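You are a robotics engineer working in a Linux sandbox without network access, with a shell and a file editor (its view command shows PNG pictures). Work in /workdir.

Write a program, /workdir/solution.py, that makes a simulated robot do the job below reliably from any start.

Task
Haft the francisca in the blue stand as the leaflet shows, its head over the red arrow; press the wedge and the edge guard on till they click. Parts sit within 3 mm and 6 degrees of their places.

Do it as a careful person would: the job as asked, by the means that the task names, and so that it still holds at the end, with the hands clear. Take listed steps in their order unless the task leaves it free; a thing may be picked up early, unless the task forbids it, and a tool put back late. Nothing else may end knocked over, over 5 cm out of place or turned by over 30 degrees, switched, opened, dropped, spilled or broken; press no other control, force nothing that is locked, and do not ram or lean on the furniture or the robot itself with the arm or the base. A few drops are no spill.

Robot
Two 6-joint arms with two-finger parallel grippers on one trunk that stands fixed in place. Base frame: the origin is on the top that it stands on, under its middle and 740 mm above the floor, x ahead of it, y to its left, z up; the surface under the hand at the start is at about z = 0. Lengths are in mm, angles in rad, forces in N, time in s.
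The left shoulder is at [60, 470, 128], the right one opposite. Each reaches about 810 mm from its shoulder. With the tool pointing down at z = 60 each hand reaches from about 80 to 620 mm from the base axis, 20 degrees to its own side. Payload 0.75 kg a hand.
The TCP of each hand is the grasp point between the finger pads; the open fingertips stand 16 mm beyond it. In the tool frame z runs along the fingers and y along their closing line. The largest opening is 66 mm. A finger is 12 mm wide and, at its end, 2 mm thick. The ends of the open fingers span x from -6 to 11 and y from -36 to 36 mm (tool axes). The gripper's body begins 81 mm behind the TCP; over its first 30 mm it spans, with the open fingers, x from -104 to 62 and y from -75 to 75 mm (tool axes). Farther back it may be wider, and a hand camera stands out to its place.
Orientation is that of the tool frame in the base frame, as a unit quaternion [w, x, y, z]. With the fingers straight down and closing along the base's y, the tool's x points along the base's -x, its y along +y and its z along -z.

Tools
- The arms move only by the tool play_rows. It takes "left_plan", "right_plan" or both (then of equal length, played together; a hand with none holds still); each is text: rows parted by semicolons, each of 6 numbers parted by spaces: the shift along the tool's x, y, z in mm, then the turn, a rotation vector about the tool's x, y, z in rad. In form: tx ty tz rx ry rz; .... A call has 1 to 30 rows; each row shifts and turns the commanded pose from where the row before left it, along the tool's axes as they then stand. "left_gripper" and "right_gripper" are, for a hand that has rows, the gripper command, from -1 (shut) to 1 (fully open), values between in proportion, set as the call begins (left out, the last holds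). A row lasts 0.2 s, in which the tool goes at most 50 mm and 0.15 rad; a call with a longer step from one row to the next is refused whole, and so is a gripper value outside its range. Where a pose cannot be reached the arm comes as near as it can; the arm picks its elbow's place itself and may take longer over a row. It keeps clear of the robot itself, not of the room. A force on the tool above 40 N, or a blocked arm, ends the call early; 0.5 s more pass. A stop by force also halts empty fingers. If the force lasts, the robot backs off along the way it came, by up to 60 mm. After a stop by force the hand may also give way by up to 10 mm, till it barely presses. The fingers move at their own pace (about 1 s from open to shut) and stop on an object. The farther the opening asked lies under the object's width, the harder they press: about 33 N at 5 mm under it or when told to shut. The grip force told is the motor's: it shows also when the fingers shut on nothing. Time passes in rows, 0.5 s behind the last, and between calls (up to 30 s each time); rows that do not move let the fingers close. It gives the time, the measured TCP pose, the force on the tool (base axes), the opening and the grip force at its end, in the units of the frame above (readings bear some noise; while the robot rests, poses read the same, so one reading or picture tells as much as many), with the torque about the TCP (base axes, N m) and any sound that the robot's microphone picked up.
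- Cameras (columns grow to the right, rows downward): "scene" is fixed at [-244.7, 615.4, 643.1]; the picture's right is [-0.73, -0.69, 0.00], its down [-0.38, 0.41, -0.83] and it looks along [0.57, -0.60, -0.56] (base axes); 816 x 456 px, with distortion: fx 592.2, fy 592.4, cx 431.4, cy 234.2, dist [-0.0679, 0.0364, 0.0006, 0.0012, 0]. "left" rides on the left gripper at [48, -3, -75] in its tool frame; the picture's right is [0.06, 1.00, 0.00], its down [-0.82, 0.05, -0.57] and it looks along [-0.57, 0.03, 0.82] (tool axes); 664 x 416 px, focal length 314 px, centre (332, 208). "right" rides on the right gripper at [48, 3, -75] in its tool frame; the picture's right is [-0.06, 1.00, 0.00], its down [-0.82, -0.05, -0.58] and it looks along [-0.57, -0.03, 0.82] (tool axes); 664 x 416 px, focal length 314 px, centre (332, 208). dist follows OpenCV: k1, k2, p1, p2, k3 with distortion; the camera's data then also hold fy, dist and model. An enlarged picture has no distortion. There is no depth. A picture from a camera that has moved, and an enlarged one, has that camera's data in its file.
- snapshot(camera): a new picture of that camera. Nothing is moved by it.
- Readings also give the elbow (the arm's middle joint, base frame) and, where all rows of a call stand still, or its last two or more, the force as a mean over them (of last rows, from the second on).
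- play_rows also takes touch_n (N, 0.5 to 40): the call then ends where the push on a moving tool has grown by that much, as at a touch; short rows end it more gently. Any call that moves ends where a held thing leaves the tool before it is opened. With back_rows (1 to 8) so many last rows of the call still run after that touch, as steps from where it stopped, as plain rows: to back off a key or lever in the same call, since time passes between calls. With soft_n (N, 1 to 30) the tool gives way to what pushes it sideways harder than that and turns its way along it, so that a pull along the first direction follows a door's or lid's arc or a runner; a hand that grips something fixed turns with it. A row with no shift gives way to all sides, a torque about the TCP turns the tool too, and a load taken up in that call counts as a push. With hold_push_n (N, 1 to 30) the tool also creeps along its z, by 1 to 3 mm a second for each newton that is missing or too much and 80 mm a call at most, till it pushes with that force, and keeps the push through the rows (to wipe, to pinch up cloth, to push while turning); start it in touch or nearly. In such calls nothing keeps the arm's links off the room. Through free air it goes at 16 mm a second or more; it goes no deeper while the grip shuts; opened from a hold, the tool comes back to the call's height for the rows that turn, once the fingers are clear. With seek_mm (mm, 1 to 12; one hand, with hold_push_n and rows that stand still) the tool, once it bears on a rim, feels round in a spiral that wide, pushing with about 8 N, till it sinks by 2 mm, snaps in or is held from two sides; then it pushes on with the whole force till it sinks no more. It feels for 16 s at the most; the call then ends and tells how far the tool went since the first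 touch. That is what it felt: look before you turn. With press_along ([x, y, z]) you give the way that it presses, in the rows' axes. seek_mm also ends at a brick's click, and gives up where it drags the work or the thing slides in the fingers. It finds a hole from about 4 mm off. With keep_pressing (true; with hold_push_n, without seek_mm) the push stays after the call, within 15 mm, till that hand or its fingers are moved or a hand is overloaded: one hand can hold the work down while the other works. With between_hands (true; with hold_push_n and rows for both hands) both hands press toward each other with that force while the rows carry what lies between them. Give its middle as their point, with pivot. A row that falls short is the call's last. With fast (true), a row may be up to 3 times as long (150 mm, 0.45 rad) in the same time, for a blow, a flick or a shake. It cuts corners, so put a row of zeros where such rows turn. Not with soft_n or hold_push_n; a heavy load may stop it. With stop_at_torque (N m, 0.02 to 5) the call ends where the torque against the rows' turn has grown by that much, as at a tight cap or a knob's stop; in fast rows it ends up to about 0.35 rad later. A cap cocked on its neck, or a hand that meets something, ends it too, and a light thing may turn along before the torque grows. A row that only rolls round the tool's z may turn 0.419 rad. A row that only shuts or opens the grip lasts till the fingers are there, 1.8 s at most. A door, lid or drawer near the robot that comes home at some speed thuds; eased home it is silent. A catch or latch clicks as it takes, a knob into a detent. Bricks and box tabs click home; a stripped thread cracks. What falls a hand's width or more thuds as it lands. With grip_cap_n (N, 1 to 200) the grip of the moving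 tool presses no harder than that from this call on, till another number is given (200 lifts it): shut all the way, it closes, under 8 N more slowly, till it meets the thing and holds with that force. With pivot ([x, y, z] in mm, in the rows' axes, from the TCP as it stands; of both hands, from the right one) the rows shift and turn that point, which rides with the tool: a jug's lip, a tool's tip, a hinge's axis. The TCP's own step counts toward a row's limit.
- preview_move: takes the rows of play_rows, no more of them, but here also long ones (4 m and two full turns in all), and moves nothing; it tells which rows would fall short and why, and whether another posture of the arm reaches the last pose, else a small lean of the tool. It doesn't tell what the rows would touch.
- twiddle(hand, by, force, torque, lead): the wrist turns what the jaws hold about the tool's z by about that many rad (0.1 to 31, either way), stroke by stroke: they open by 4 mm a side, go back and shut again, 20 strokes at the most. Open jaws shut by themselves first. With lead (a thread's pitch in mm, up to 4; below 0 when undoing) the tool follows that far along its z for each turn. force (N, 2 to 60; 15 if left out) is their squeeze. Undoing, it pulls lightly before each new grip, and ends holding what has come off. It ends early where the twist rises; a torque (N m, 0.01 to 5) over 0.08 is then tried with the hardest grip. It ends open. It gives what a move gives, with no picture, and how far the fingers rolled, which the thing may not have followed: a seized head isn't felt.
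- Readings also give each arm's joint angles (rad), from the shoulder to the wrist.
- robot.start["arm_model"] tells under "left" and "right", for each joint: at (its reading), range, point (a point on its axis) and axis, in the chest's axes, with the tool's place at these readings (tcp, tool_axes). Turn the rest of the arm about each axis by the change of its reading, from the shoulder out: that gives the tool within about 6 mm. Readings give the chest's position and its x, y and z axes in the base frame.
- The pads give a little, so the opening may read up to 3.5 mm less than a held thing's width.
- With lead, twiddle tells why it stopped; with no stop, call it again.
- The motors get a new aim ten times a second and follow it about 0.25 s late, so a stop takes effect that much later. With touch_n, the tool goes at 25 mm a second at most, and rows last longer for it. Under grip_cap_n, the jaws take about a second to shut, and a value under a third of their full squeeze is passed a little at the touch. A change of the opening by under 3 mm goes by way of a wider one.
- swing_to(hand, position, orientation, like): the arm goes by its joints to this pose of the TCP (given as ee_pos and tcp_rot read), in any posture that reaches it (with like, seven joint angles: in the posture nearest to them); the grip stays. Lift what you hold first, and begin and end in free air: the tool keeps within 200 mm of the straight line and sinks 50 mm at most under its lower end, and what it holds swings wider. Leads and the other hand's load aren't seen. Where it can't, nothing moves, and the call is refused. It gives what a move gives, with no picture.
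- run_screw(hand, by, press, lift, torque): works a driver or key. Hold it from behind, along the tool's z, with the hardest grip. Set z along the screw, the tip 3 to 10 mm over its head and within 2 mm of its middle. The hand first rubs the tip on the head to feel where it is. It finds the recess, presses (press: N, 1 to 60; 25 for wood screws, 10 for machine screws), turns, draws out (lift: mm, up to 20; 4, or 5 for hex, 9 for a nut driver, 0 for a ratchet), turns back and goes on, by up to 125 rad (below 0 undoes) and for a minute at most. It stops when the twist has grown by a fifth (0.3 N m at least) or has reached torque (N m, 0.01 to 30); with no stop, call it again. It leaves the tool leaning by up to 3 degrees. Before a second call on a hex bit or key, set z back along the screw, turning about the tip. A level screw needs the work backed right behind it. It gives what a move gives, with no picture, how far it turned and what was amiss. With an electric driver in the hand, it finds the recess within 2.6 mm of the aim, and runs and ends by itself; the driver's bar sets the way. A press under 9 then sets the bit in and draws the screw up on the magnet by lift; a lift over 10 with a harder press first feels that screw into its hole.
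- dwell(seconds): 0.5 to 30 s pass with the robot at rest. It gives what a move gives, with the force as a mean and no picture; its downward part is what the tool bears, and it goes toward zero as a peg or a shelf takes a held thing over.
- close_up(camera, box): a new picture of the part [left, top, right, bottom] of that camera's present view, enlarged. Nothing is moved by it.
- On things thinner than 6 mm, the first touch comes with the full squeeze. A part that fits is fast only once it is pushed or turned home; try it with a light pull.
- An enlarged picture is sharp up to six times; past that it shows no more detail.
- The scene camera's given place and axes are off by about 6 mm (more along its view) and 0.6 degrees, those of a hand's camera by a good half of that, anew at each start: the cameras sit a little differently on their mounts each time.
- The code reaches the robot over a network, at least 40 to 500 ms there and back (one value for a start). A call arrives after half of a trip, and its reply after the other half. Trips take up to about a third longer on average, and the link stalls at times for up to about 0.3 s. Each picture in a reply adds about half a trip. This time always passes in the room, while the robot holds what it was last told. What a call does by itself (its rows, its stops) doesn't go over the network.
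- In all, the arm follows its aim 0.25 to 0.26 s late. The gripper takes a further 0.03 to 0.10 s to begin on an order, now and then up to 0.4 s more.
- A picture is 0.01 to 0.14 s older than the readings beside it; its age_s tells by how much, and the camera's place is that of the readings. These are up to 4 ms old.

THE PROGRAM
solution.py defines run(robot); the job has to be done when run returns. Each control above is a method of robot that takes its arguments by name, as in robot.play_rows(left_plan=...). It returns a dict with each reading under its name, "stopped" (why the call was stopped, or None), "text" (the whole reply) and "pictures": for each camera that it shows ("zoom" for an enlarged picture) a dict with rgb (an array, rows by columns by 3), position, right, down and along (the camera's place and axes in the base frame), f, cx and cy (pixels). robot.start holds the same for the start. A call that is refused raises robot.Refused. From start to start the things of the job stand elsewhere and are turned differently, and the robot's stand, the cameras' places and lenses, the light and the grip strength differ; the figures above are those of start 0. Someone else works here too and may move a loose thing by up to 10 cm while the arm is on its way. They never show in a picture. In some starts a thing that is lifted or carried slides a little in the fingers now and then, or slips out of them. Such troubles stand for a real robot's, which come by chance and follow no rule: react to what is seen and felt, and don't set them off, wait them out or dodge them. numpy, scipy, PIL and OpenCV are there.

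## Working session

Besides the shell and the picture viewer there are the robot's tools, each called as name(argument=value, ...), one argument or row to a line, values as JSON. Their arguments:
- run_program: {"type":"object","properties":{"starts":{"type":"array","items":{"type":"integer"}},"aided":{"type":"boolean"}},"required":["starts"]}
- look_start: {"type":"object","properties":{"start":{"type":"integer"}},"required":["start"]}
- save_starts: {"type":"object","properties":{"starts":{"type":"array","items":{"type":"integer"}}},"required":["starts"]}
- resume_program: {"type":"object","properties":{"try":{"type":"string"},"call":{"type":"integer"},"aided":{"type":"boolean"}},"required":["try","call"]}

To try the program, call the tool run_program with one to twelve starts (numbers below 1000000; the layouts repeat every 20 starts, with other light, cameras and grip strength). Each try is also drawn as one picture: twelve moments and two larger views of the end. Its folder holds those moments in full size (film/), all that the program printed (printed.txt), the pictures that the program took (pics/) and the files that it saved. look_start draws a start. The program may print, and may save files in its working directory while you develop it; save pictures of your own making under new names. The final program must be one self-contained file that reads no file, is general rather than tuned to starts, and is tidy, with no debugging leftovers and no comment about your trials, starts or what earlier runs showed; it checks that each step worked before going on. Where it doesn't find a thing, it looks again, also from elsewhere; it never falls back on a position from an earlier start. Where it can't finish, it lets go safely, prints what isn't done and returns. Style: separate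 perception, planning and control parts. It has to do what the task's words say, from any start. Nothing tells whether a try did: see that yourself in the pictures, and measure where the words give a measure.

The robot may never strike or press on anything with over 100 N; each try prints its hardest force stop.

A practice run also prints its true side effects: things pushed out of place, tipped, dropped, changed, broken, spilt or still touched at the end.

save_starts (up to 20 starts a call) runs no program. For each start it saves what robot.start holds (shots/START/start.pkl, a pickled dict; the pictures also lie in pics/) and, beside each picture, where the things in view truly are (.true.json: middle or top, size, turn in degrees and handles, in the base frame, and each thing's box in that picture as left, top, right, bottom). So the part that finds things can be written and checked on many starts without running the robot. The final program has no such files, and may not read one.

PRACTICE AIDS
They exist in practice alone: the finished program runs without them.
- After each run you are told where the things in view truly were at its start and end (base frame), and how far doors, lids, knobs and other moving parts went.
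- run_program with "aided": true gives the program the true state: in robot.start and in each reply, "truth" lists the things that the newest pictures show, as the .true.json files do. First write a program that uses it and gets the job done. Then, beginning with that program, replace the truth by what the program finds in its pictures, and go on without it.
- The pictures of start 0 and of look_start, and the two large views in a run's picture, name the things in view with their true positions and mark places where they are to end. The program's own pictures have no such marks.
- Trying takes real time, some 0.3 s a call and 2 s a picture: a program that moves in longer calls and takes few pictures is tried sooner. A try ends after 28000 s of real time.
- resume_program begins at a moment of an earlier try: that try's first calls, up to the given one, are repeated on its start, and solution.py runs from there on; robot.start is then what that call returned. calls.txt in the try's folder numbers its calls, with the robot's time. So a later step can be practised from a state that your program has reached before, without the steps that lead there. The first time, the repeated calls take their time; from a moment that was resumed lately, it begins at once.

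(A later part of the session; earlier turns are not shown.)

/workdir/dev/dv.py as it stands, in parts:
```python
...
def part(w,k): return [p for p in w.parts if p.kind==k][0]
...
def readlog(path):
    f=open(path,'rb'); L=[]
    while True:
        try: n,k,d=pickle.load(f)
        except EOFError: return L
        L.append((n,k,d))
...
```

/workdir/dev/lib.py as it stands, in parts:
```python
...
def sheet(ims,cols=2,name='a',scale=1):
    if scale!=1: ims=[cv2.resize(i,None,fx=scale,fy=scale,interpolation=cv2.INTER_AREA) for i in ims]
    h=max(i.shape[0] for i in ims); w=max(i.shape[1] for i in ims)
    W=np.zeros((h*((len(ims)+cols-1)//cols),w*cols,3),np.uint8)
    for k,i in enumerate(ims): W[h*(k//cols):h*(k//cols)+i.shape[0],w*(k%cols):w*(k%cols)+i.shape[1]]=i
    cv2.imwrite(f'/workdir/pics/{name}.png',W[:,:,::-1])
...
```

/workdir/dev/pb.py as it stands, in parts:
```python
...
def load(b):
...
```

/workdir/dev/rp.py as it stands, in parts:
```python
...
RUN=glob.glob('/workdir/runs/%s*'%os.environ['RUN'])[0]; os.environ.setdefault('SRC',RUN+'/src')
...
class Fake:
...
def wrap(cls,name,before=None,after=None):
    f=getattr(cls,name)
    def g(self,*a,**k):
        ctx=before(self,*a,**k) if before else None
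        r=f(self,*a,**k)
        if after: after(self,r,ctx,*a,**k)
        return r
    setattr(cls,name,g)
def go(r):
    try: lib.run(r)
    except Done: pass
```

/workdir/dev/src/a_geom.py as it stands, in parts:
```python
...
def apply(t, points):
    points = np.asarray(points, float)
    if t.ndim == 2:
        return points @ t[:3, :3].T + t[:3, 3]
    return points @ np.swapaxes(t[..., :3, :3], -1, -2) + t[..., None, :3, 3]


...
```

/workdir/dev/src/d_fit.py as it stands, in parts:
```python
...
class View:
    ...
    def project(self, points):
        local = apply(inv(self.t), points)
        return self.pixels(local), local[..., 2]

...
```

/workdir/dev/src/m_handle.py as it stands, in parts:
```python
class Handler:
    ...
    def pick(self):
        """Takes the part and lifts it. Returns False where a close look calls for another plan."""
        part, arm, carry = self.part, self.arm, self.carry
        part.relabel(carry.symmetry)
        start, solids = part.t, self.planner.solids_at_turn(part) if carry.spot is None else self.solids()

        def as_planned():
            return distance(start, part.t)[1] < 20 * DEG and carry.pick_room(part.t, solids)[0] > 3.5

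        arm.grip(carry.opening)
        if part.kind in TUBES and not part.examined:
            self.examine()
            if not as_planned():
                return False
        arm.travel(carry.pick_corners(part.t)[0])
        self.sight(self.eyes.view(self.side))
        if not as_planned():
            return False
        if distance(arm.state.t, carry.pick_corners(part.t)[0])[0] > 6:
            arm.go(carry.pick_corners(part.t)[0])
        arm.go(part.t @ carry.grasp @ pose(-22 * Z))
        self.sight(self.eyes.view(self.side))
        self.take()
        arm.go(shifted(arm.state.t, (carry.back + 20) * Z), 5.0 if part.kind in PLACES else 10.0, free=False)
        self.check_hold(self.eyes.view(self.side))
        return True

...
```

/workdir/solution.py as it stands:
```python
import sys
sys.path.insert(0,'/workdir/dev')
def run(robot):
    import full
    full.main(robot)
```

```bash
cd /workdir; ls runs | tail -8; grep -n "" runs/029_start5/dev.txt | sed -n '1,400p' | cut -c1-190 | grep -v "^[0-9]*:   fill" | awk 'NR>=1' | grep -n -E "CARRY|TROUBLE|STATE|inspect" ; cat runs/029_start5/printed.txt | tail -20; cat dev/ov.py dev/rp.py
```

```text
027_start26
027_start27
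027_start28
027_start29
028_start17
029_start23
029_start37
029_start5
12:12:  !! TROUBLE the right arm finds no clear way call 31
33:33:STATE 1 call 43
34:34:CARRY haft left cost 0.8 spot None w 30 open 52 back 50 grasp [ -0.   -6.  153.5] call 43 t None
51:53:  inspect True short -0.5 off 1.4 turn 1.2
52:54:STATE 2 call 73
53:55:CARRY ring left cost 3.5 spot None w 37 open 59 back 50 grasp [ 0.  -3.5 11.3] call 73 t None
82:87:  inspect True short -0.0 off 0.5 turn 2.8
83:88:STATE 3 call 118
84:89:CARRY grip right cost 0.2 spot None w 30 open 52 back 50 grasp [1.3 0.3 4.4] call 118 t None
121:129:  inspect True short 1.3 off 1.8 turn 1.6
122:130:STATE 4 call 177
123:131:CARRY ring left cost 3.7 spot None w 30 open 52 back 50 grasp [-3.1 -0.8 12.6] call 177 t None
149:160:  inspect True short -0.6 off 0.5 turn 6.5
155:166:  inspect True short -0.8 off 0.9 turn 4.1
156:167:STATE 5 call 234
157:168:CARRY collar left cost 0.6 spot None w 25 open 47 back 50 grasp [-1.8  0.   9.7] call 234 t None
163:176:  !! TROUBLE the collar is not where it was thought to be call 240
164:177:STATE 6 call 240
174:187:CARRY collar left cost 0.3 spot None w 25 open 47 back 50 grasp [-1.8  0.   9.7] call 249 t None
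196:212:  inspect True short 0.0 off 0.6 turn 1.0
197:213:STATE 7 call 283
198:214:CARRY head right cost 0.5 spot None w 12 open 34 back 50 grasp [54.   0.  27.6] call 283 t None
216:234:  inspect True short 0.2 off 0.9 turn 1.6
217:235:STATE 8 call 311
218:236:CARRY wedge right cost 1.2 spot None w 6 open 28 back 50 grasp [ 8.1  0.  40.2] call 311 t None
235:255:  inspect True short -0.5 off 0.6 turn 0.7
236:256:STATE 9 call 338
237:257:CARRY guard right cost 0.0 spot None w 15 open 37 back 50 grasp [3.5 0.  8. ] call 338 t None
264:286:  inspect False short -2.9 off 5.3 turn 11.8
265:287:  !! TROUBLE the guard is not to be seen in its place call 384
266:288:STATE 10 call 384
274:296:CARRY guard right cost 0.0 spot None w 15 open 37 back 50 grasp [2.1 0.  8.5] call 391 t None
297:321:  !! TROUBLE the right arm was stopped: stopped in row 3 (right hand): the force on the tool passed its limit at 40 N (the readings are from after the stop); the commanded pose is now th
301:325:  !! TROUBLE there is no spot for the guard call 439
302:326:  !! TROUBLE there is no spot for the guard call 440
303:327:STATE 11 call 440
304:328:CARRY guard right cost 0.0 spot None w 15 open 37 back 50 grasp [-3.2  0.   8.1] call 440 t 800.5
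307:332:  !! TROUBLE the guard is not where it was thought to be call 443
308:333:STATE 12 call 446
315:340:CARRY guard right cost 0.0 spot None w 15 open 37 back 50 grasp [2.1 0.  8.5] call 453 t None
340:367:  inspect True short 0.8 off 0.6 turn 0.8
Trouble: the collar is not where it was thought to be
Trouble: the guard is not to be seen in its place
Trouble: the right arm was stopped: stopped in row 3 (right hand): the force on the tool passed its limit at 40 N (the readings are from after the stop); the commanded pose is now the measured one
Trouble: there is no spot for the guard
Trouble: there is no spot for the guard
Trouble: the guard is not where it was thought to be
The francisca is hafted.
calls 491 real 1521 cpu 106
import sys,glob,cv2,numpy as np
run=glob.glob('/workdir/runs/%s*'%sys.argv[1])[0]
ims=[cv2.imread(glob.glob(run+'/o%03d_*.jpg'%int(k))[0]) for k in sys.argv[2:]]
for k,i in zip(sys.argv[2:],ims): cv2.putText(i,k,(5,20),0,0.7,(0,255,255),2)
W=1400; rows=[]; cur=[]
for i in ims:
    if i.shape[1]>W: i=cv2.resize(i,None,fx=W/i.shape[1],fy=W/i.shape[1],interpolation=cv2.INTER_AREA)
    if sum(c.shape[1] for c in cur)+i.shape[1]>W: rows.append(cur); cur=[]
    cur.append(i)
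rows.append(cur)
out=[]
for r in rows:
    h=max(i.shape[0] for i in r); x=np.hstack([np.pad(i,((0,h-i.shape[0]),(0,0),(0,0))) for i in r]); out.append(np.pad(x,((0,0),(0,W-x.shape[1]),(0,0))))
cv2.imwrite('/workdir/pics/a.png',np.vstack(out))
"""replays a logged run with the code that it ran: python3 -c 'import rp' with RUN=028"""
import os,glob,sys
RUN=glob.glob('/workdir/runs/%s*'%os.environ['RUN'])[0]; os.environ.setdefault('SRC',RUN+'/src')
from dv import *
import lib
class Done(BaseException): pass
class Fake:
    class Refused(Exception): pass
    def __init__(s,until=10**9):
        s.L=readlog(RUN+'/log.pkl'); s.start=withrgb(s.L[0][2]); s.i=0; s.n=0; s.until=until
    def __getattr__(s,n):
        def f(**k):
            s.i+=1; s.n+=1
            if s.i>=len(s.L) or s.n>s.until: raise Done
            m,kk,d=s.L[s.i]; assert m==n,(s.i,m,n); s.last=withrgb(d); return s.last
        return f
def wrap(cls,name,before=None,after=None):
    f=getattr(cls,name)
    def g(self,*a,**k):
        ctx=before(self,*a,**k) if before else None
        r=f(self,*a,**k)
        if after: after(self,r,ctx,*a,**k)
        return r
    setattr(cls,name,g)
def go(r):
    try: lib.run(r)
    except Done: pass
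```

```bash
cd /workdir; sed -n '160,186p;257,367p' runs/029_start5/dev.txt | cut -c1-170
```

```text
  inspect True short -0.6 off 0.5 turn 6.5
  travel left [351.  62. 184.] err 0.9 call 221
  take [-1.3  0.4  1.1  0.5  0.4 -0.2] width 28.8
  advance 5 True short 5.5 off 0.8 turn 0.2 [-2.7  3.6 -3.5]
  press 3 short -0.8 off 3.2 turn 1.0 [0.1 2.4 9. ] []
   fit 31 ring [0.54 0.8 ] E[ 1.  -3.   0.2] y3 t2/0 haft [0.61 0.57] E[ 0.3 -3.   1. ] y-1 t0/0 all 0.68 arm 0.5/0.2 0.3/0.0
  inspect True short -0.8 off 0.9 turn 4.1
STATE 5 call 234
CARRY collar left cost 0.6 spot None w 25 open 47 back 50 grasp [-1.8  0.   9.7] call 234 t None
  travel right [ 229. -400.  332.] err 2.2 call 235
  travel left [366. 437.  96.] err 1.8 call 237
   fit 32 collar [0.73] E[ 1.3 -2.7 -1.1] y0 t1/0 all 0.74 arm 0.6/0.1
   fill 0.77
  travel left [338. 454.  58.] err 1.6 call 239
   fit 33 collar [0.04] E[-17.1 -72.2  -0.9] y29 t1/0 all 0.35 arm 1.2/0.4
   fill -0.99
  !! TROUBLE the collar is not where it was thought to be call 240
STATE 6 call 240
  travel left [230. 401. 332.] err 2.3 call 241
  travel left [251. 350. 301.] err 1.5 call 244
  locate left True [ 1.2 -0.   0.3 -0.2 -0.   0. ]
  travel left [488. 421. 180.] err 1.7 call 247
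  locate left True [ 0.4  0.6 -0.3 -0.2  0.   0. ]
  identify 7 [384. 504.  11.] 2 True
 found 
    collar [387.4 503.5  14. ] E[ 1.4 -2.5  0. ] y-1 t0/0 
    guard [ 231.6 -377.9   13.6] E[-1.4 -3.9 -0.5] y1 t0/0 stand [365.8  26.9  -0. ] call 249
CARRY guard right cost 0.0 spot None w 15 open 37 back 50 grasp [3.5 0.  8. ] call 338 t None
  travel left [231. 400. 331.] err 1.4 call 339
  travel right [ 231. -374.   71.] err 1.0 call 342
   fit 51 guard [0.56] E[ 0.2 -2.1 -0.4] y-0 t0/0 all 0.70 arm 0.9/0.2
   fill 0.94
   fit 52 guard [0.58] E[ 0.3 -2.3 -0.4] y-0 t0/0 all 0.71 arm 0.6/0.1
   fill 0.93
  take [ 0.8  0.5  1.1 -0.2  0.2 -0.2] width 13.9
   hold 53 0.54 [-9.1  0.7  8.7  0.2  0.6  0.5] 13.9 E[ -0.6 -12.5   7.8] y-0 t1/1
  travel right [ 368. -140.  243.] err 3.6 call 352
  travel left [285. -57. 311.] err 2.7 call 353
  locate left False [ 0.  0. -0.  0. -0. -0.]
   hold  0.5 [-9.8 -0.4 -1.8 -2.   0.3 -0.3] 13.9 E[ 1.1 -9.4 20.1] y7 t88/91
   fit 54 guard [0.35 0.27] E[ 1.4 -7.4 18.6] y40 t89/91 head [0.   0.54] E[-1.9 -5.3  0.2] y2 t2/93 all 0.48 arm 0.7/0.9 1.0/0.2
  measure gate 19.0 short 27.2 off 8.9 turn 2.0 lean 0
   hold  0.54 [ 5.  -0.2  5.8 -0.   2.2  0.7] 13.9 E[  0.3 -13.1  14.1] y11 t86/92
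   fit 55 guard [0.47 0.23] E[  0.  -11.9  11.1] y-4 t89/92 head [0.   0.57] E[-2.1 -5.3  0.4] y2 t2/93 all 0.51 arm 0.1/0.1 0.1/0.1
  measure gate 19.0 short 38.2 off 7.1 turn 1.2 lean 0
   hold  0.48 [0.8 0.3 0.9 1.4 4.1 0.1] 13.9 E[  0.5 -13.1  10.4] y5 t84/92
   fit 56 guard [0.4  0.12] E[  0.9 -10.7  10.2] y6 t83/92 head [0.   0.57] E[-2.4 -5.5  0.5] y2 t2/93 all 0.49 arm 0.4/0.1 0.3/0.1
  measure gate 19.0 short 32.6 off 2.6 turn 5.3 lean 0
   hold  0.52 [-0.4 -0.1  2.9 -0.6 -1.2 -0. ] 13.9 E[  1.  -12.7  10.8] y-75 t90/87
   fit 57 guard [0.45 0.13] E[  1.8 -11.7   9.5] y-83 t90/87 head [0.   0.57] E[-2.7 -5.6  0.4] y2 t2/93 all 0.51 arm 0.4/0.3 0.6/0.1
  measure gate 19.0 short 35.4 off 3.3 turn 2.4 lean 0
  aligned 15 short 30.1 off 0.7 turn 0.5
  advance 10 True short 12.8 off 4.1 turn 0.5 [-6.2 -5.7  1. ]
  press 9 short -7.8 off 26.3 turn 3.6 [-13.2 -32.    1.4] ['snap']
   fit 58 guard [0.31 0.11] E[ 25.7 238.4 233.8] y14 t88/0 head [0.43 0.2 ] E[-6.4 -5.7  0.8] y-27 t2/91 all 0.52 arm 0.4/0.1 0.4/0.1
   fit 59 guard [0.38 0.09] E[ 23.3 250.9 238.1] y39 t87/0 head [0.47 0.42] E[-7.8 -3.6  2.4] y-28 t3/91 all 0.53 arm 0.6/0.1 0.7/0.2
  inspect False short -2.9 off 5.3 turn 11.8
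  !! TROUBLE the guard is not to be seen in its place call 384
STATE 10 call 384
  travel left [231. 400. 331.] err 1.2 call 385
  travel right [ 229. -400.  331.] err 1.4 call 386
  travel right [ 462. -404.  178.] err 1.8 call 389
  locate right True [-0.5 -0.3 -0.3 -0.1  0.1 -0.1]
  identify 8 [ 337. -343.   26.] 2 True
 found 
    guard [ 336.9 -341.1   24.1] E[-0.1 -3.1 -0. ] y-0 t1/0 stand [365.8  26.9  -0. ] call 391
CARRY guard right cost 0.0 spot None w 15 open 37 back 50 grasp [2.1 0.  8.5] call 391 t None
  travel right [ 336. -348.   83.] err 1.3 call 393
   fit 60 guard [0.55] E[ 3.5 -2.4  2. ] y0 t18/0 all 0.67 arm 0.5/0.1
   fill 0.66
   fit 61 guard [0.52] E[-0.7 -4.3  1.4] y-0 t1/0 all 0.64 arm 0.4/0.1
   fill 0.93
  take [-0.9  0.  -0.1  0.2 -0.1 -0.1] width 13.9
   hold 62 0.52 [-0.5 -0.2  1.9  0.1  1.3  0.3] 13.9 E[-1.1 -5.7  3.1] y-0 t2/0
  travel right [ 361. -145.  266.] err 2.6 call 404
  travel left [244. -33. 341.] err 4.5 call 405
  locate left False [-0.  0.  0.  0.  0. -0.]
   hold  0.47 [-0.9  0.6  1.7  0.1  2.5 -0.4] 13.8 E[ 1.3 -7.9  6.4] y-42 t89/86
   fit 63 guard [0.47 0.38] E[ 0.1 -3.3  1.6] y-0 t85/86 head [0.   0.43] E[-7.9 -2.3  4.4] y-24 t3/91 all 0.48 arm 0.7/0.6 1.2/0.3
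  measure gate 19.0 short 31.2 off 7.0 turn 4.2 lean 0
   hold  0.46 [-2.6  0.6  5.4  0.5  5.  -0.1] 13.8 E[ 0.9 -8.5  4. ] y-45 t88/88
   fit 64 guard [0.37 0.17] E[ 0.4 -6.3  1.2] y-48 t88/88 head [0.   0.42] E[-6.8 -3.1  3. ] y-25 t3/91 all 0.47 arm 0.3/0.3 0.1/0.1
  measure gate 19.0 short 35.8 off 2.4 turn 5.1 lean 0
   hold  0.5 [-3.   0.8  4.5  1.5  3.4 -0.5] 13.8 E[  1.1 -11.    5.2] y-83 t90/83
   fit 65 guard [0.42 0.17] E[ 1.1 -7.5  1.8] y-6 t87/83 head [0.   0.41] E[-7.7 -2.7  3.5] y-26 t4/91 all 0.47 arm 0.2/0.2 0.4/0.1
  measure gate 19.0 short 34.3 off 5.4 turn 2.9 lean 0
   hold  0.52 [-9.4 -0.2  4.8 -1.4 -0.7  0.8] 13.8 E[  1.3 -10.7  11.3] y6 t85/81
   fit 66 guard [0.52 0.21] E[ 0.3 -7.2 10.9] y-0 t81/81 head [0.18 0.4 ] E[-8.6 -2.6  3.7] y-25 t4/91 all 0.47 arm 0.4/0.2 0.3/0.1
  measure gate 19.0 short 34.7 off 7.1 turn 6.2 lean 0
  aligned 15 short 30.7 off 1.0 turn 0.3
  advance 10 True short 10.0 off 0.5 turn 0.4 [-5.6 -4.1 -1.2]
  !! TROUBLE the right arm was stopped: stopped in row 3 (right hand): the force on the tool passed its limit at 40 N (the readings are from after the stop); the commande
  travel left [234. 399. 334.] err 5.6 call 435
  travel right [ 128. -140.   58.] err 1.4 call 438
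   hold 67 0.47 [ 1.4  0.6  3.4  0.8  3.1 -0.3] 13.8 E[-11.4  -1.7   9.8] y-0 t3/0
  !! TROUBLE there is no spot for the guard call 439
  !! TROUBLE there is no spot for the guard call 440
STATE 11 call 440
CARRY guard right cost 0.0 spot None w 15 open 37 back 50 grasp [-3.2  0.   8.1] call 440 t 800.5
  travel right [  84. -140.  101.] err 0.2 call 442
   fit 68 guard [0.2] E[-55.2  -4.1  78.8] y9 t36/0 all 0.55 arm 1.0/0.4
   fill -0.57
  !! TROUBLE the guard is not where it was thought to be call 443
STATE 12 call 446
  travel right [ 230. -400.  332.] err 1.8 call 447
  travel right [ 262. -134.  185.] err 2.2 call 451
  locate right True [-0.1 -0.9  0.7 -0.3  0.  -0. ]
  identify 8 [ 138. -140.   11.] 2 True
 found 
    guard [ 133.4 -136.7   13.6] E[-0.6 -1.7 -0.5] y1 t0/0 stand [365.8  26.9  -0. ] call 453
CARRY guard right cost 0.0 spot None w 15 open 37 back 50 grasp [2.1 0.  8.5] call 453 t None
  travel right [ 140. -138.   71.] err 0.8 call 455
   fit 69 guard [0.58] E[ 0.9 -2.8 -0.5] y-0 t0/0 all 0.58 arm 0.3/0.0
   fill 0.93
   fit 70 guard [0.59] E[ 1.4 -2.9 -0.5] y0 t1/0 all 0.59 arm 0.5/0.2
   fill 0.9
  take [-0.9  1.   1.6  0.  -0.1  0.4] width 13.6
   hold 71 0.47 [ 0.5  1.2  4.   0.1  1.6 -0.7] 13.6 E[ 1.4 -3.2  3.8] y-1 t1/2
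  travel right [ 363. -142.  264.] err 1.7 call 465
  travel left [246. -30. 344.] err 5.2 call 466
  locate left False [0. 0. 0. 0. 0. 0.]
   hold  0.49 [ 1.2  0.1  0.6 -0.4  6.2  0.1] 13.5 E[ 1.6 -7.3  5.3] y-86 t87/89
   fit 72 guard [0.34 0.41] E[ 0.3 -4.9  1.5] y-22 t88/89 head [0.5 0.6] E[-0.3 -5.8  0.2] y1 t0/91 all 0.52 arm 0.6/0.7 1.1/0.1
  measure gate 19.0 short 25.0 off 18.5 turn 5.6 lean 0
   hold  0.52 [-8.7  0.7  5.6  0.9  4.  -0.5] 13.5 E[  1.3 -10.2  10. ] y-7 t86/91
   fit 73 guard [0.48 0.15] E[ 1.4 -9.2  8.7] y-7 t85/91 head [0.   0.62] E[-1.1 -5.9 -0. ] y1 t0/91 all 0.51 arm 0.4/0.3 0.4/0.1
  measure gate 19.0 short 38.9 off 9.9 turn 5.3 lean 0
   hold  0.49 [ 1.5 -0.2  0.1 -0.5 -0.4  0. ] 13.5 E[ 1.4 -9.2  8.1] y-23 t89/86
   fit 74 guard [0.49 0.15] E[ 0.7 -8.2  5. ] y-30 t90/86 head [0.   0.62] E[-1.1 -5.6 -0.1] y1 t0/91 all 0.51 arm 0.3/0.2 0.3/0.1
  measure gate 19.0 short 32.7 off 3.3 turn 0.7 lean 0
   hold  0.53 [-0.5  0.1  0.7  0.5  0.4  0. ] 13.5 E[ 1.  -8.8  5.6] y75 t90/86
   fit 75 guard [0.45 0.24] E[ 0.5 -7.3  2.2] y-19 t88/86 head [0.   0.62] E[-0.9 -5.5 -0.3] y1 t0/91 all 0.52 arm 0.5/0.1 0.2/0.0
  measure gate 19.0 short 32.0 off 3.6 turn 1.7 lean 0
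  aligned 13 short 28.0 off 0.3 turn 0.3
  advance 10 True short 10.2 off 1.3 turn 0.4 [-7.  -4.  -1.2]
  press 2 short -2.2 off 2.8 turn 0.3 [-6.2 -5.9 -0.2] ['snap', 'thud', 'snap']
   fit 76 guard [0.47 0.42] E[-0.4 -4.4  0.4] y-45 t89/92 head [0.45 0.54] E[-1.2 -4.3 -0.8] y-12 t2/92 all 0.55 arm 1.1/0.4 1.0/0.4
  inspect True short 0.8 off 0.6 turn 0.8
```

```bash
cd /workdir/dev; python3 ov.py 029_start5 52 53 54 55 57
```

```text
(no output)
```

View /workdir/pics/a.png

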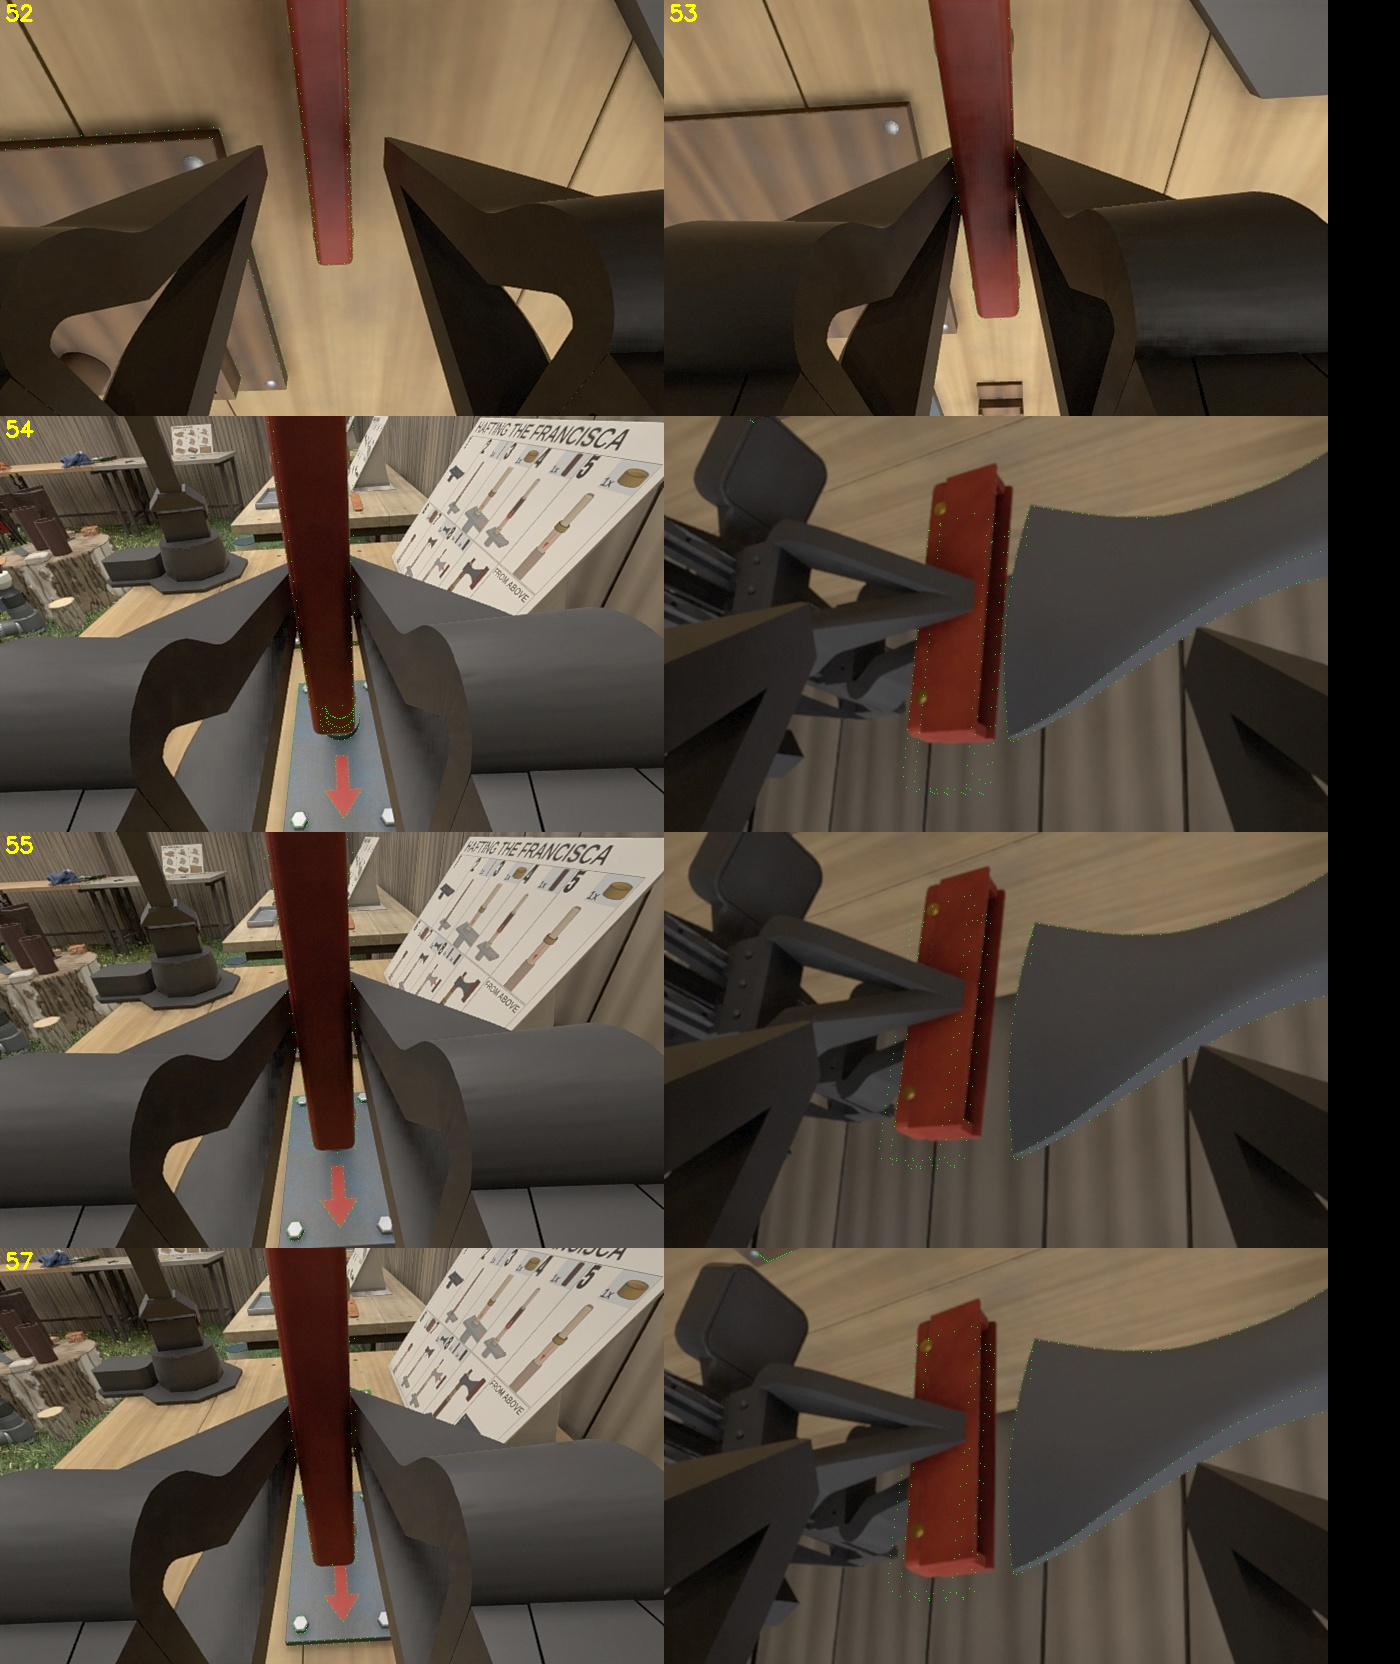

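```bash
cd /workdir/dev; cat pb.py dv.py lib.py sub.py mk.sh; ls; grep -n -E "press|advance" ../runs/029_start37/dev.txt | tail -8; grep -n -E "press|advance" ../runs/029_start5/dev.txt | sed -n '14,22p'; head -30 ../runs/029_start37/calls.txt | cut -c1-150
```

```text
"""saved fit problems"""
from dv import *
def load(b):
    n,T,w,vs,bodies,nodes=pickle.loads(b); views=[]
    for png,d in vs:
        v=View.__new__(View); v.__dict__.update(d); v.rgb=cv2.imdecode(png,1); v.smooth=cv2.GaussianBlur(v.rgb.astype(np.float32),(0,0),0.8); views.append(v)
    for p in w.parts: p.mesh=MESHES[p.kind]
    for b,m in zip(w.fixtures,FIXTURES.values()): b.mesh=m
    for a in w.arms.values():
        for b,m in zip(a.tips,FINGER_TIPS): b.mesh=m
    e=Eyes(None,w)
    return n,T,w,e,views,bodies,nodes
def true_of(T,p):
    c=apply(p.t,p.mesh.middle); c=[(np.linalg.norm(np.array(t['centre'])-c),i) for i,t in enumerate(T) if t['name'].split()[-1]==p.kind]
    return T[min(c)[1]] if c and min(c)[0]<15 else None
def yaw(t): return np.arctan2(t[1,0],t[0,0])/DEG
def wrap180(a): return (a+90)%180-90
"""dev helpers"""
from lib import *
import lib,time
KIND={'haft':'haft','ring':'ring','grip':'grip','collar':'collar','head':'head','wedge':'wedge','guard':'guard'}
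def part(w,k): return [p for p in w.parts if p.kind==k][0]
def from_truth(w,T):
    h=[t for t in T if 'haft' in t['name']][0]['centre']; w.stand.t=pose(np.array(h)+[120,26,-25])
    for k in PLACES: part(w,k).put(w.stand.t@PLACES[k],mm=2,deg=4)
    rings=[w.parts[1],w.parts[3]]
    for t in T:
        k=t['name'].split()[-1]
        if k=='leaflet': w.leaflet=Body(LEAFLET,Node(pose(t['centre'][:2]+[0],rot_z(t['yaw']*DEG))))
        elif k not in PLACES:
            p=rings.pop(0) if k=='ring' else part(w,k); p.put(pose(t['centre'],rot_z(t['yaw']*DEG)@rot_x(t['tilt']*DEG)),mm=2,deg=4)
class Rec:
    """records calls for replay"""
    def __init__(s,robot):
        s.r=robot; s.start=robot.start; s.Refused=robot.Refused; s.f=open('log.pkl','wb'); s.n=0; s.put('start',{},robot.start)
    def put(s,n,k,r):
        d=dict(r); d['pictures']={c:{**{a:b for a,b in p.items() if a!='rgb'},'png':cv2.imencode('.png',p['rgb'])[1]} for c,p in d.get('pictures',{}).items()}
        pickle.dump((n,k,d),s.f); s.f.flush(); s.last=r
    def __getattr__(s,n):
        def f(**k):
            r=getattr(s.r,n)(**k); s.n+=1; s.put(n,k,r); return r
        return f
def readlog(path):
    f=open(path,'rb'); L=[]
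    while True:
        try: n,k,d=pickle.load(f)
        except EOFError: return L
        L.append((n,k,d))
def withrgb(d):
    d=dict(d); d['pictures']={c:{**p,'rgb':cv2.imdecode(p['png'],1)} for c,p in d['pictures'].items()}; return d
def save(name,im): cv2.imwrite(name+'.png',im[:,:,::-1])
def P(t): return np.r_[t[:3,3].round(1)]
def G(a,b): g=gap(a,b); return np.r_[g[:3],g[3:]/DEG].round(1)

def full(s):
    """union of the things listed beside the three start pictures"""
    T=[]
    for c in ('scene','left','right'):
        for t in json.load(open(f'/workdir/shots/{s%20}/pics/000_{c}.true.json'))['things']:
            if not any(t['name']==u['name'] and t['centre']==u['centre'] for u in T): T.append(t)
    return T
def layout_of(T):
    key=lambda T:{t['name']:t['centre'] for t in T if 'ring' not in t['name']}
    a=key(T); return min(range(20),key=lambda s: np.mean([np.abs(np.array(a[k])-v).sum() for k,v in key(full(s)).items() if k in a]))
def alltruth(T): return full(layout_of(T))
def loadviews(run):
    w,out,T=pickle.load(open(f'/workdir/runs/{run}/views.pkl','rb'))
    for t,v in out: v.smooth=cv2.GaussianBlur(v.rgb.astype(np.float32),(0,0),0.8)
    for p in w.parts: p.mesh=MESHES[p.kind]; p.paint=p.mesh.paint[0]
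    return w,out,T
"""dev loader: executes the source parts in one namespace"""
import glob,os,json,pickle,sys
_d=os.path.dirname(os.path.abspath(__file__))
for _f in sorted(glob.glob(os.environ.get('SRC',_d+'/src')+'/*.py')):
    exec(compile(open(_f).read(),_f,'exec'),globals())
np.set_printoptions(suppress=True,precision=2,linewidth=200)
def loadpic(f):
    c=json.load(open(f.replace('.png','.json'))); c={k:np.array(v) if isinstance(v,list) else v for k,v in c.items()}
    c['rgb']=cv2.imread(f)[:,:,::-1].copy(); return c
def campose(c):
    u,_,vt=np.linalg.svd(np.c_[c['right'],c['down'],c['along']]); return pose(c['position'],u@vt)
def overlay(view,bodies,others=(),up=1,gamma=0.7,count=900):
    im=(255*(view.rgb/255.)**gamma).astype(np.uint8)
    im=cv2.resize(im,None,fx=up,fy=up,interpolation=cv2.INTER_CUBIC)
    tri=view.triangles(dict.fromkeys([*bodies,*others,*view.blockers]))
    for b in bodies:
        if not view.may_show(b): continue
        p=edge_points(view,b,tri,count)[0]
        for u,v in (view.pixels(p)+.5)*up-.5: im[int(round(v)),int(round(u))]=(0,255,0) 
    return im
def sheet(ims,cols=2,name='a',scale=1):
    if scale!=1: ims=[cv2.resize(i,None,fx=scale,fy=scale,interpolation=cv2.INTER_AREA) for i in ims]
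    h=max(i.shape[0] for i in ims); w=max(i.shape[1] for i in ims)
    W=np.zeros((h*((len(ims)+cols-1)//cols),w*cols,3),np.uint8)
    for k,i in enumerate(ims): W[h*(k//cols):h*(k//cols)+i.shape[0],w*(k%cols):w*(k%cols)+i.shape[1]]=i
    cv2.imwrite(f'/workdir/pics/{name}.png',W[:,:,::-1])
def truth(s):
    return json.load(open(f'/workdir/shots/{s%20}/pics/000_scene.true.json'))['things']
def sub(f,*pairs):
    f=f if '/' in f else '/workdir/dev/src/'+f
    s=open(f).read()
    for a,b in pairs:
        assert s.count(a)==1,(f,a,s.count(a))
        s=s.replace(a,b)
    open(f,'w').write(s)
#!/bin/bash
cat > /workdir/solution.py <<EOT
import sys
sys.path.insert(0,'/workdir/dev')
def run(robot):
    import $1
    $1.main(robot)
EOT
__pycache__
bp.py
colours.pkl
d17.pkl
dv.py
e1.py
e10.py
e11.py
e12.py
e13.py
e14.py
e15.py
e16.py
e17.py
e18.py
e19.py
e2.py
e20.py
e3.py
e4.py
e5.py
e6.py
e7.py
e8.py
e9.py
ex.py
full.py
kin0.py
lag.py
lib.py
log0.py
mk.sh
mont.py
ov.py
pb.py
rp.py
shape.py
src
sub.py
t1.py
t10.py
t11.py
t12.py
t13.py
t14.py
t15.py
t16.py
t17.py
t18.py
t19.py
t2.pkl
t2.py
t20.py
t21.py
t22.py
t23.py
t24.py
t25.py
t26.py
t27.py
t28.py
t29.py
t3.py
t30.py
t31.py
t32.py
t4.pkl
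t4.py
t5.pkl
t5.py
t6.py
t7.py
t8.py
t9.py
vw.py
xp.py
205:  press 2 short -0.3 off 1.6 turn 0.7 [ 1.5 -1.   7.1] []
228:  advance 38.7 True short 39.7 off 1.3 turn 0.2 [ 9.1 13.2 -0.1]
229:  advance 7 True short 5.6 off 1.0 turn 0.2 [-0.9  1.3 -0.5]
230:  press 2 short -0.1 off 2.4 turn 0.8 [-0.3 -0.6  2. ] []
250:  advance 13.0 True short 13.0 off 0.7 turn 0.3 [ 8.5 14.3  6.6]
251:  press 3 short -0.7 off 1.7 turn 1.2 [ 0.6 -0.8  7.6] ['snap']
274:  advance 10 True short 9.9 off 1.7 turn 0.4 [-5.  -4.4 -1.6]
275:  press 2 short -4.1 off 1.2 turn 0.3 [-6.5 -8.1 -0.1] ['snap', 'snap']
127:  press 2 short 0.5 off 2.6 turn 0.4 [-2.4 -1.3  7.4] []
150:  advance 128.0 True short 128.3 off 0.3 turn 0.3 [ 8.2 -8.5  3.8]
151:  advance 85.5 True short 83.6 off 0.7 turn 0.4 [-0.2  0.1  3.1]
156:  advance 51.5 True short 57.3 off 3.2 turn 0.9 [ 7.1 -7.   2.6]
157:  advance 7 True short 8.1 off 1.6 turn 0.7 [ 1.2 -0.4  4.2]
158:  press 3 short -1.3 off 3.2 turn 1.0 [1.6 0.7 9.3] []
163:  advance 5 True short 5.5 off 0.8 turn 0.2 [-2.7  3.6 -3.5]
164:  press 3 short -0.8 off 3.2 turn 1.0 [0.1 2.4 9. ] []
208:  advance 64.5 True short 67.8 off 1.2 turn 0.6 [ 6.9 -8.5  3.6]
1 2.0 s dwell
2 2.1 s snapshot
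3 2.4 s snapshot
4 2.9 s snapshot
5 4.0 s swing_to
6 5.4 s play_rows
7 6.2 s swing_to
8 8.5 s play_rows
9 10.9 s play_rows
10 13.6 s play_rows
11 13.7 s snapshot
12 21.4 s snapshot
13 24.1 s play_rows
14 24.3 s snapshot
15 25.3 s close_up
16 28.1 s play_rows
17 28.2 s snapshot
18 28.9 s close_up
19 29.1 s close_up
20 33.3 s play_rows
21 33.4 s snapshot
22 34.4 s close_up
23 34.6 s close_up
24 37.8 s play_rows
25 37.9 s snapshot
26 38.9 s close_up
27 39.1 s close_up
28 39.4 s close_up
29 39.6 s close_up
30 42.4 s play_rows
```

```bash
cd /workdir/dev; grep -l "d17.pkl" *.py; cat $(grep -l "d17.pkl" *.py | head -1); python3 - <<'E'
from dv import *
L=readlog('/workdir/runs/029_start37/log.pkl')
import collections
c=collections.Counter((n,tuple(d['pictures'])) for n,k,d in L); print(c)
print([ (k,v) for k,v in L[40][2].items() if k not in('pictures','truth')])
E
```

```text
t7.py
t9.py
from lib import *
from kin0 import q2R,j6
from t2 import aim
def toolpose(d,h): return pose(d[h+'_ee_pos'],q2R(d[h+'_tcp_rot']))
def fingers(w,*ch):
    ns=[Node(pose((0,s*w/2,0))) for s in(1,-1)]
    return [Body(m,*ch,n) for m,n in zip(FINGER_TIPS,ns)],[Body(m,*ch,n) for m,n in zip(FINGER_ROOTS,ns)]
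def mount(pic,h):
    n=Node(CAMERA_MOUNT[h],3,.3); v=View(pic,[n]); tips,v.blockers=fingers(66)
    sh,_,sc=best_shift(v,tips,30); n.t=step(n.t,np.r_[-sh/v.f*80,0,0,0,0]); F=Fit([v],tips,[n],(4,2,1)); return n
def collect(run,s):
    L=pickle.load(open(f'../runs/{run}/log.pkl','rb')); N=Node(pose(np.array(truth(s)[0]['centre'])+[120,26,-25])); B=[Body(m,N) for m in FIXTURES.values()]
    oth=[Body(MESHES['haft'],N,Node(pose((-120,130,25),rot_x(np.pi/2)@rot_z(.21)))),Body(MESHES['head'],N,Node(pose((35,-255,34.5),rot_z(-np.pi/2))))]
    mt={h:mount(loadpic(f'../runs/{run}/pics/000_{h}.png'),h) for h in HANDS}
    fs={h:sorted(glob.glob(f'../runs/{run}/pics/*_{h}.png')) for h in HANDS}; D=[]; last=L[0][2]
    for n,k,r in L:
        if 'left_ee_pos' in r: last=r
        for h in HANDS:
            if h in r['pictures']:
                c=loadpic(fs[h].pop(0)); T=toolpose(last,h); hn=Node(T,10,4); v=View(c,[hn,mt[h]]); a,b=fingers(last[h+'_gripper_width'],hn); v.blockers=a+b
                aim(v,hn,B); F=Fit([v],B+oth,[hn],(10,5,2.5,1.5)); sd=np.sqrt(np.diag(F.covariance(hn)))
                D.append(dict(h=h,q=j6(last[h+'_joint angles']),read=T,true=hn.t,sup=F.support(),cov=F.covariance(hn),force=last[h+'_force'],moment=last[h+'_moment'],cam=campose(c)))
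    return D
if __name__=='__main__':
    D=collect('004_start17',17); pickle.dump(D,open('d17.pkl','wb'))
    for d in D:
        e=np.r_[d['true'][:3,3]-d['read'][:3,3],log_rot(d['true'][:3,:3]@d['read'][:3,:3].T)]
        print(d['h'][0],round(d['sup'],2),e[:3].round(1),(e[3:]/DEG).round(1),'dq',(np.linalg.solve(jacobian(d['h'],d['q']),e)/DEG).round(1),'q',(d['q']/DEG).round())
Counter({('play_rows', ()): 214, ('close_up', ('zoom',)): 44, ('snapshot', ('left',)): 39, ('snapshot', ('right',)): 32, ('snapshot', ('scene',)): 4, ('swing_to', ()): 2, ('start', ('scene', 'right', 'left')): 1, ('dwell', ()): 1})
[('stopped', None), ('text', "clock: 91.9\nleft_ee_pos: [233.9, 407.3, 326.9]\nleft_tcp_rot: [0.082, 0.164, 0.983, 0.009]\nleft_force: [-0.5, 0.2, -2.8]\nleft_mean force: [-1.84, 0.01, -2.06]\nleft_moment: [0.13, 0.05, -0.03]\nleft_gripper_width: 52.3\nleft_grasp_force: 0.1\nleft_joint angles: [0.408, -0.609, 0.0, 1.784, -0.059, 1.812, 0.058]\nleft_elbow: [-53.6, 517.4, 408.9]\nright_ee_pos: [225.5, -397.4, 330.8]\nright_tcp_rot: [0.092, -0.145, 0.985, 0.033]\nright_force: [1.3, 2.4, 5.7]\nright_mean force: [2.59, 2.6, 4.93]\nright_moment: [0.01, 0.11, 0.1]\nright_gripper_width: 65.7\nright_grasp_force: 0.1\nright_joint angles: [0.393, -0.641, 0.0, 1.791, 0.019, 1.798, 0.105]\nright_elbow: [-60.4, -521.6, 404.1]\nleft joints allow a turn about the tool's z of: [2.967, -2.967]\nchest position: [-0.0, -0.1, 128.1]\nchest axes: [[1.0, 0.0, 0.0], [0.0, 1.0, 0.0], [0.0, 0.0, 1.0]]"), ('clock', 91.9), ('left_ee_pos', [233.9, 407.3, 326.9]), ('left_tcp_rot', [0.082, 0.164, 0.983, 0.009]), ('left_force', [-0.5, 0.2, -2.8]), ('left_mean force', [-1.84, 0.01, -2.06]), ('left_moment', [0.13, 0.05, -0.03]), ('left_gripper_width', 52.3), ('left_grasp_force', 0.1), ('left_joint angles',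 [0.408, -0.609, 0.0, 1.784, -0.059, 1.812, 0.058]), ('left_elbow', [-53.6, 517.4, 408.9]), ('right_ee_pos', [225.5, -397.4, 330.8]), ('right_tcp_rot', [0.092, -0.145, 0.985, 0.033]), ('right_force', [1.3, 2.4, 5.7]), ('right_mean force', [2.59, 2.6, 4.93]), ('right_moment', [0.01, 0.11, 0.1]), ('right_gripper_width', 65.7), ('right_grasp_force', 0.1), ('right_joint angles', [0.393, -0.641, 0.0, 1.791, 0.019, 1.798, 0.105]), ('right_elbow', [-60.4, -521.6, 404.1]), ("left joints allow a turn about the tool's z of", [2.967, -2.967]), ('chest position', [-0.0, -0.1, 128.1]), ('chest axes', [[1.0, 0.0, 0.0], [0.0, 1.0, 0.0], [0.0, 0.0, 1.0]])]
```

```bash
cd /workdir/dev; cat > dump.py <<'E'
"""RUN=029_start5 python3 dump.py : saves every measuring problem of a run"""
from rp import *
r=Fake(); out=[]
def pack(tag,w,views,bodies,nodes):
    vs=[(cv2.imencode('.png',v.rgb)[1],{k:x for k,x in v.__dict__.items() if k not in('rgb','smooth','paints')}) for v in views]
    out.append((tag,bodies[0].kind,r.n,pickle.dumps((r.n,r.last.get('truth',[]),w,vs,bodies,nodes))))
def m(e,v,b,n): pack(sys._getframe(2).f_code.co_name,e.world,v,b,n)
wrap(Eyes,'measure',m)
if hasattr(Handler,'check_hold'): wrap(Handler,'check_hold',lambda h,v,*a:pack('hold',h.world,v if isinstance(v,list) else [v],[h.part],[h.part.node]))
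try: go(r)
except Exception as e: print('ERR',repr(e))
pickle.dump(out,open(RUN+'/problems.pkl','wb')); print(len(out))
E
(RUN=029_start5 python3 dump.py &  RUN=029_start37 python3 dump.py; wait) 2>&1 | tail; df -h /workdir | tail -1; du -sh /workdir/runs
```

```text
The francisca is hafted.
75
Trouble: the collar is not where it was thought to be
Trouble: the guard is not to be seen in its place
Trouble: the right arm was stopped: stopped in row 3 (right hand): the force on the tool passed its limit at 40 N (the readings are from after the stop); the commanded pose is now the measured one
Trouble: there is no spot for the guard
Trouble: there is no spot for the guard
Trouble: the guard is not where it was thought to be
The francisca is hafted.
103
/dev/vda        252G  3.3G   78G   5% /
1.7G	/workdir/runs
```

```bash
cd /workdir/dev; cat > t40.py <<'E'
from pb import *
ims=[]
for run,pick in (('029_start37',(0,3)),('029_start5',(-1,-3))):
    D=[d for d in pickle.load(open(f'/workdir/runs/{run}/problems.pkl','rb')) if d[1]=='guard' and d[0] in('measure','inspect')]
    print([(d[0],d[2]) for d in D])
    for k in pick:
        if k>=len(D): k=-1
        n,T,w,e,views,bodies,nodes=load(D[k][3])
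        for v in views:
            c=v.project(apply(bodies[0].t,[0,0,0]))[0]; x=int(np.clip(c[0]-110,0,664-220))
            ims.append(cv2.resize((255*(v.rgb[:,x:x+220]/255.)**0.6).astype(np.uint8),None,fx=1.55,fy=1.55,interpolation=cv2.INTER_CUBIC))
sheet(ims,4)
E
python3 t40.py
```

```text
[('measure', 322), ('measure', 325), ('inspect', 333)]
[('measure', 357), ('measure', 360), ('measure', 363), ('measure', 366), ('inspect', 384), ('inspect', 384), ('measure', 409), ('measure', 412), ('measure', 415), ('measure', 418), ('measure', 470), ('measure', 473), ('measure', 476), ('measure', 479), ('inspect', 488)]
```

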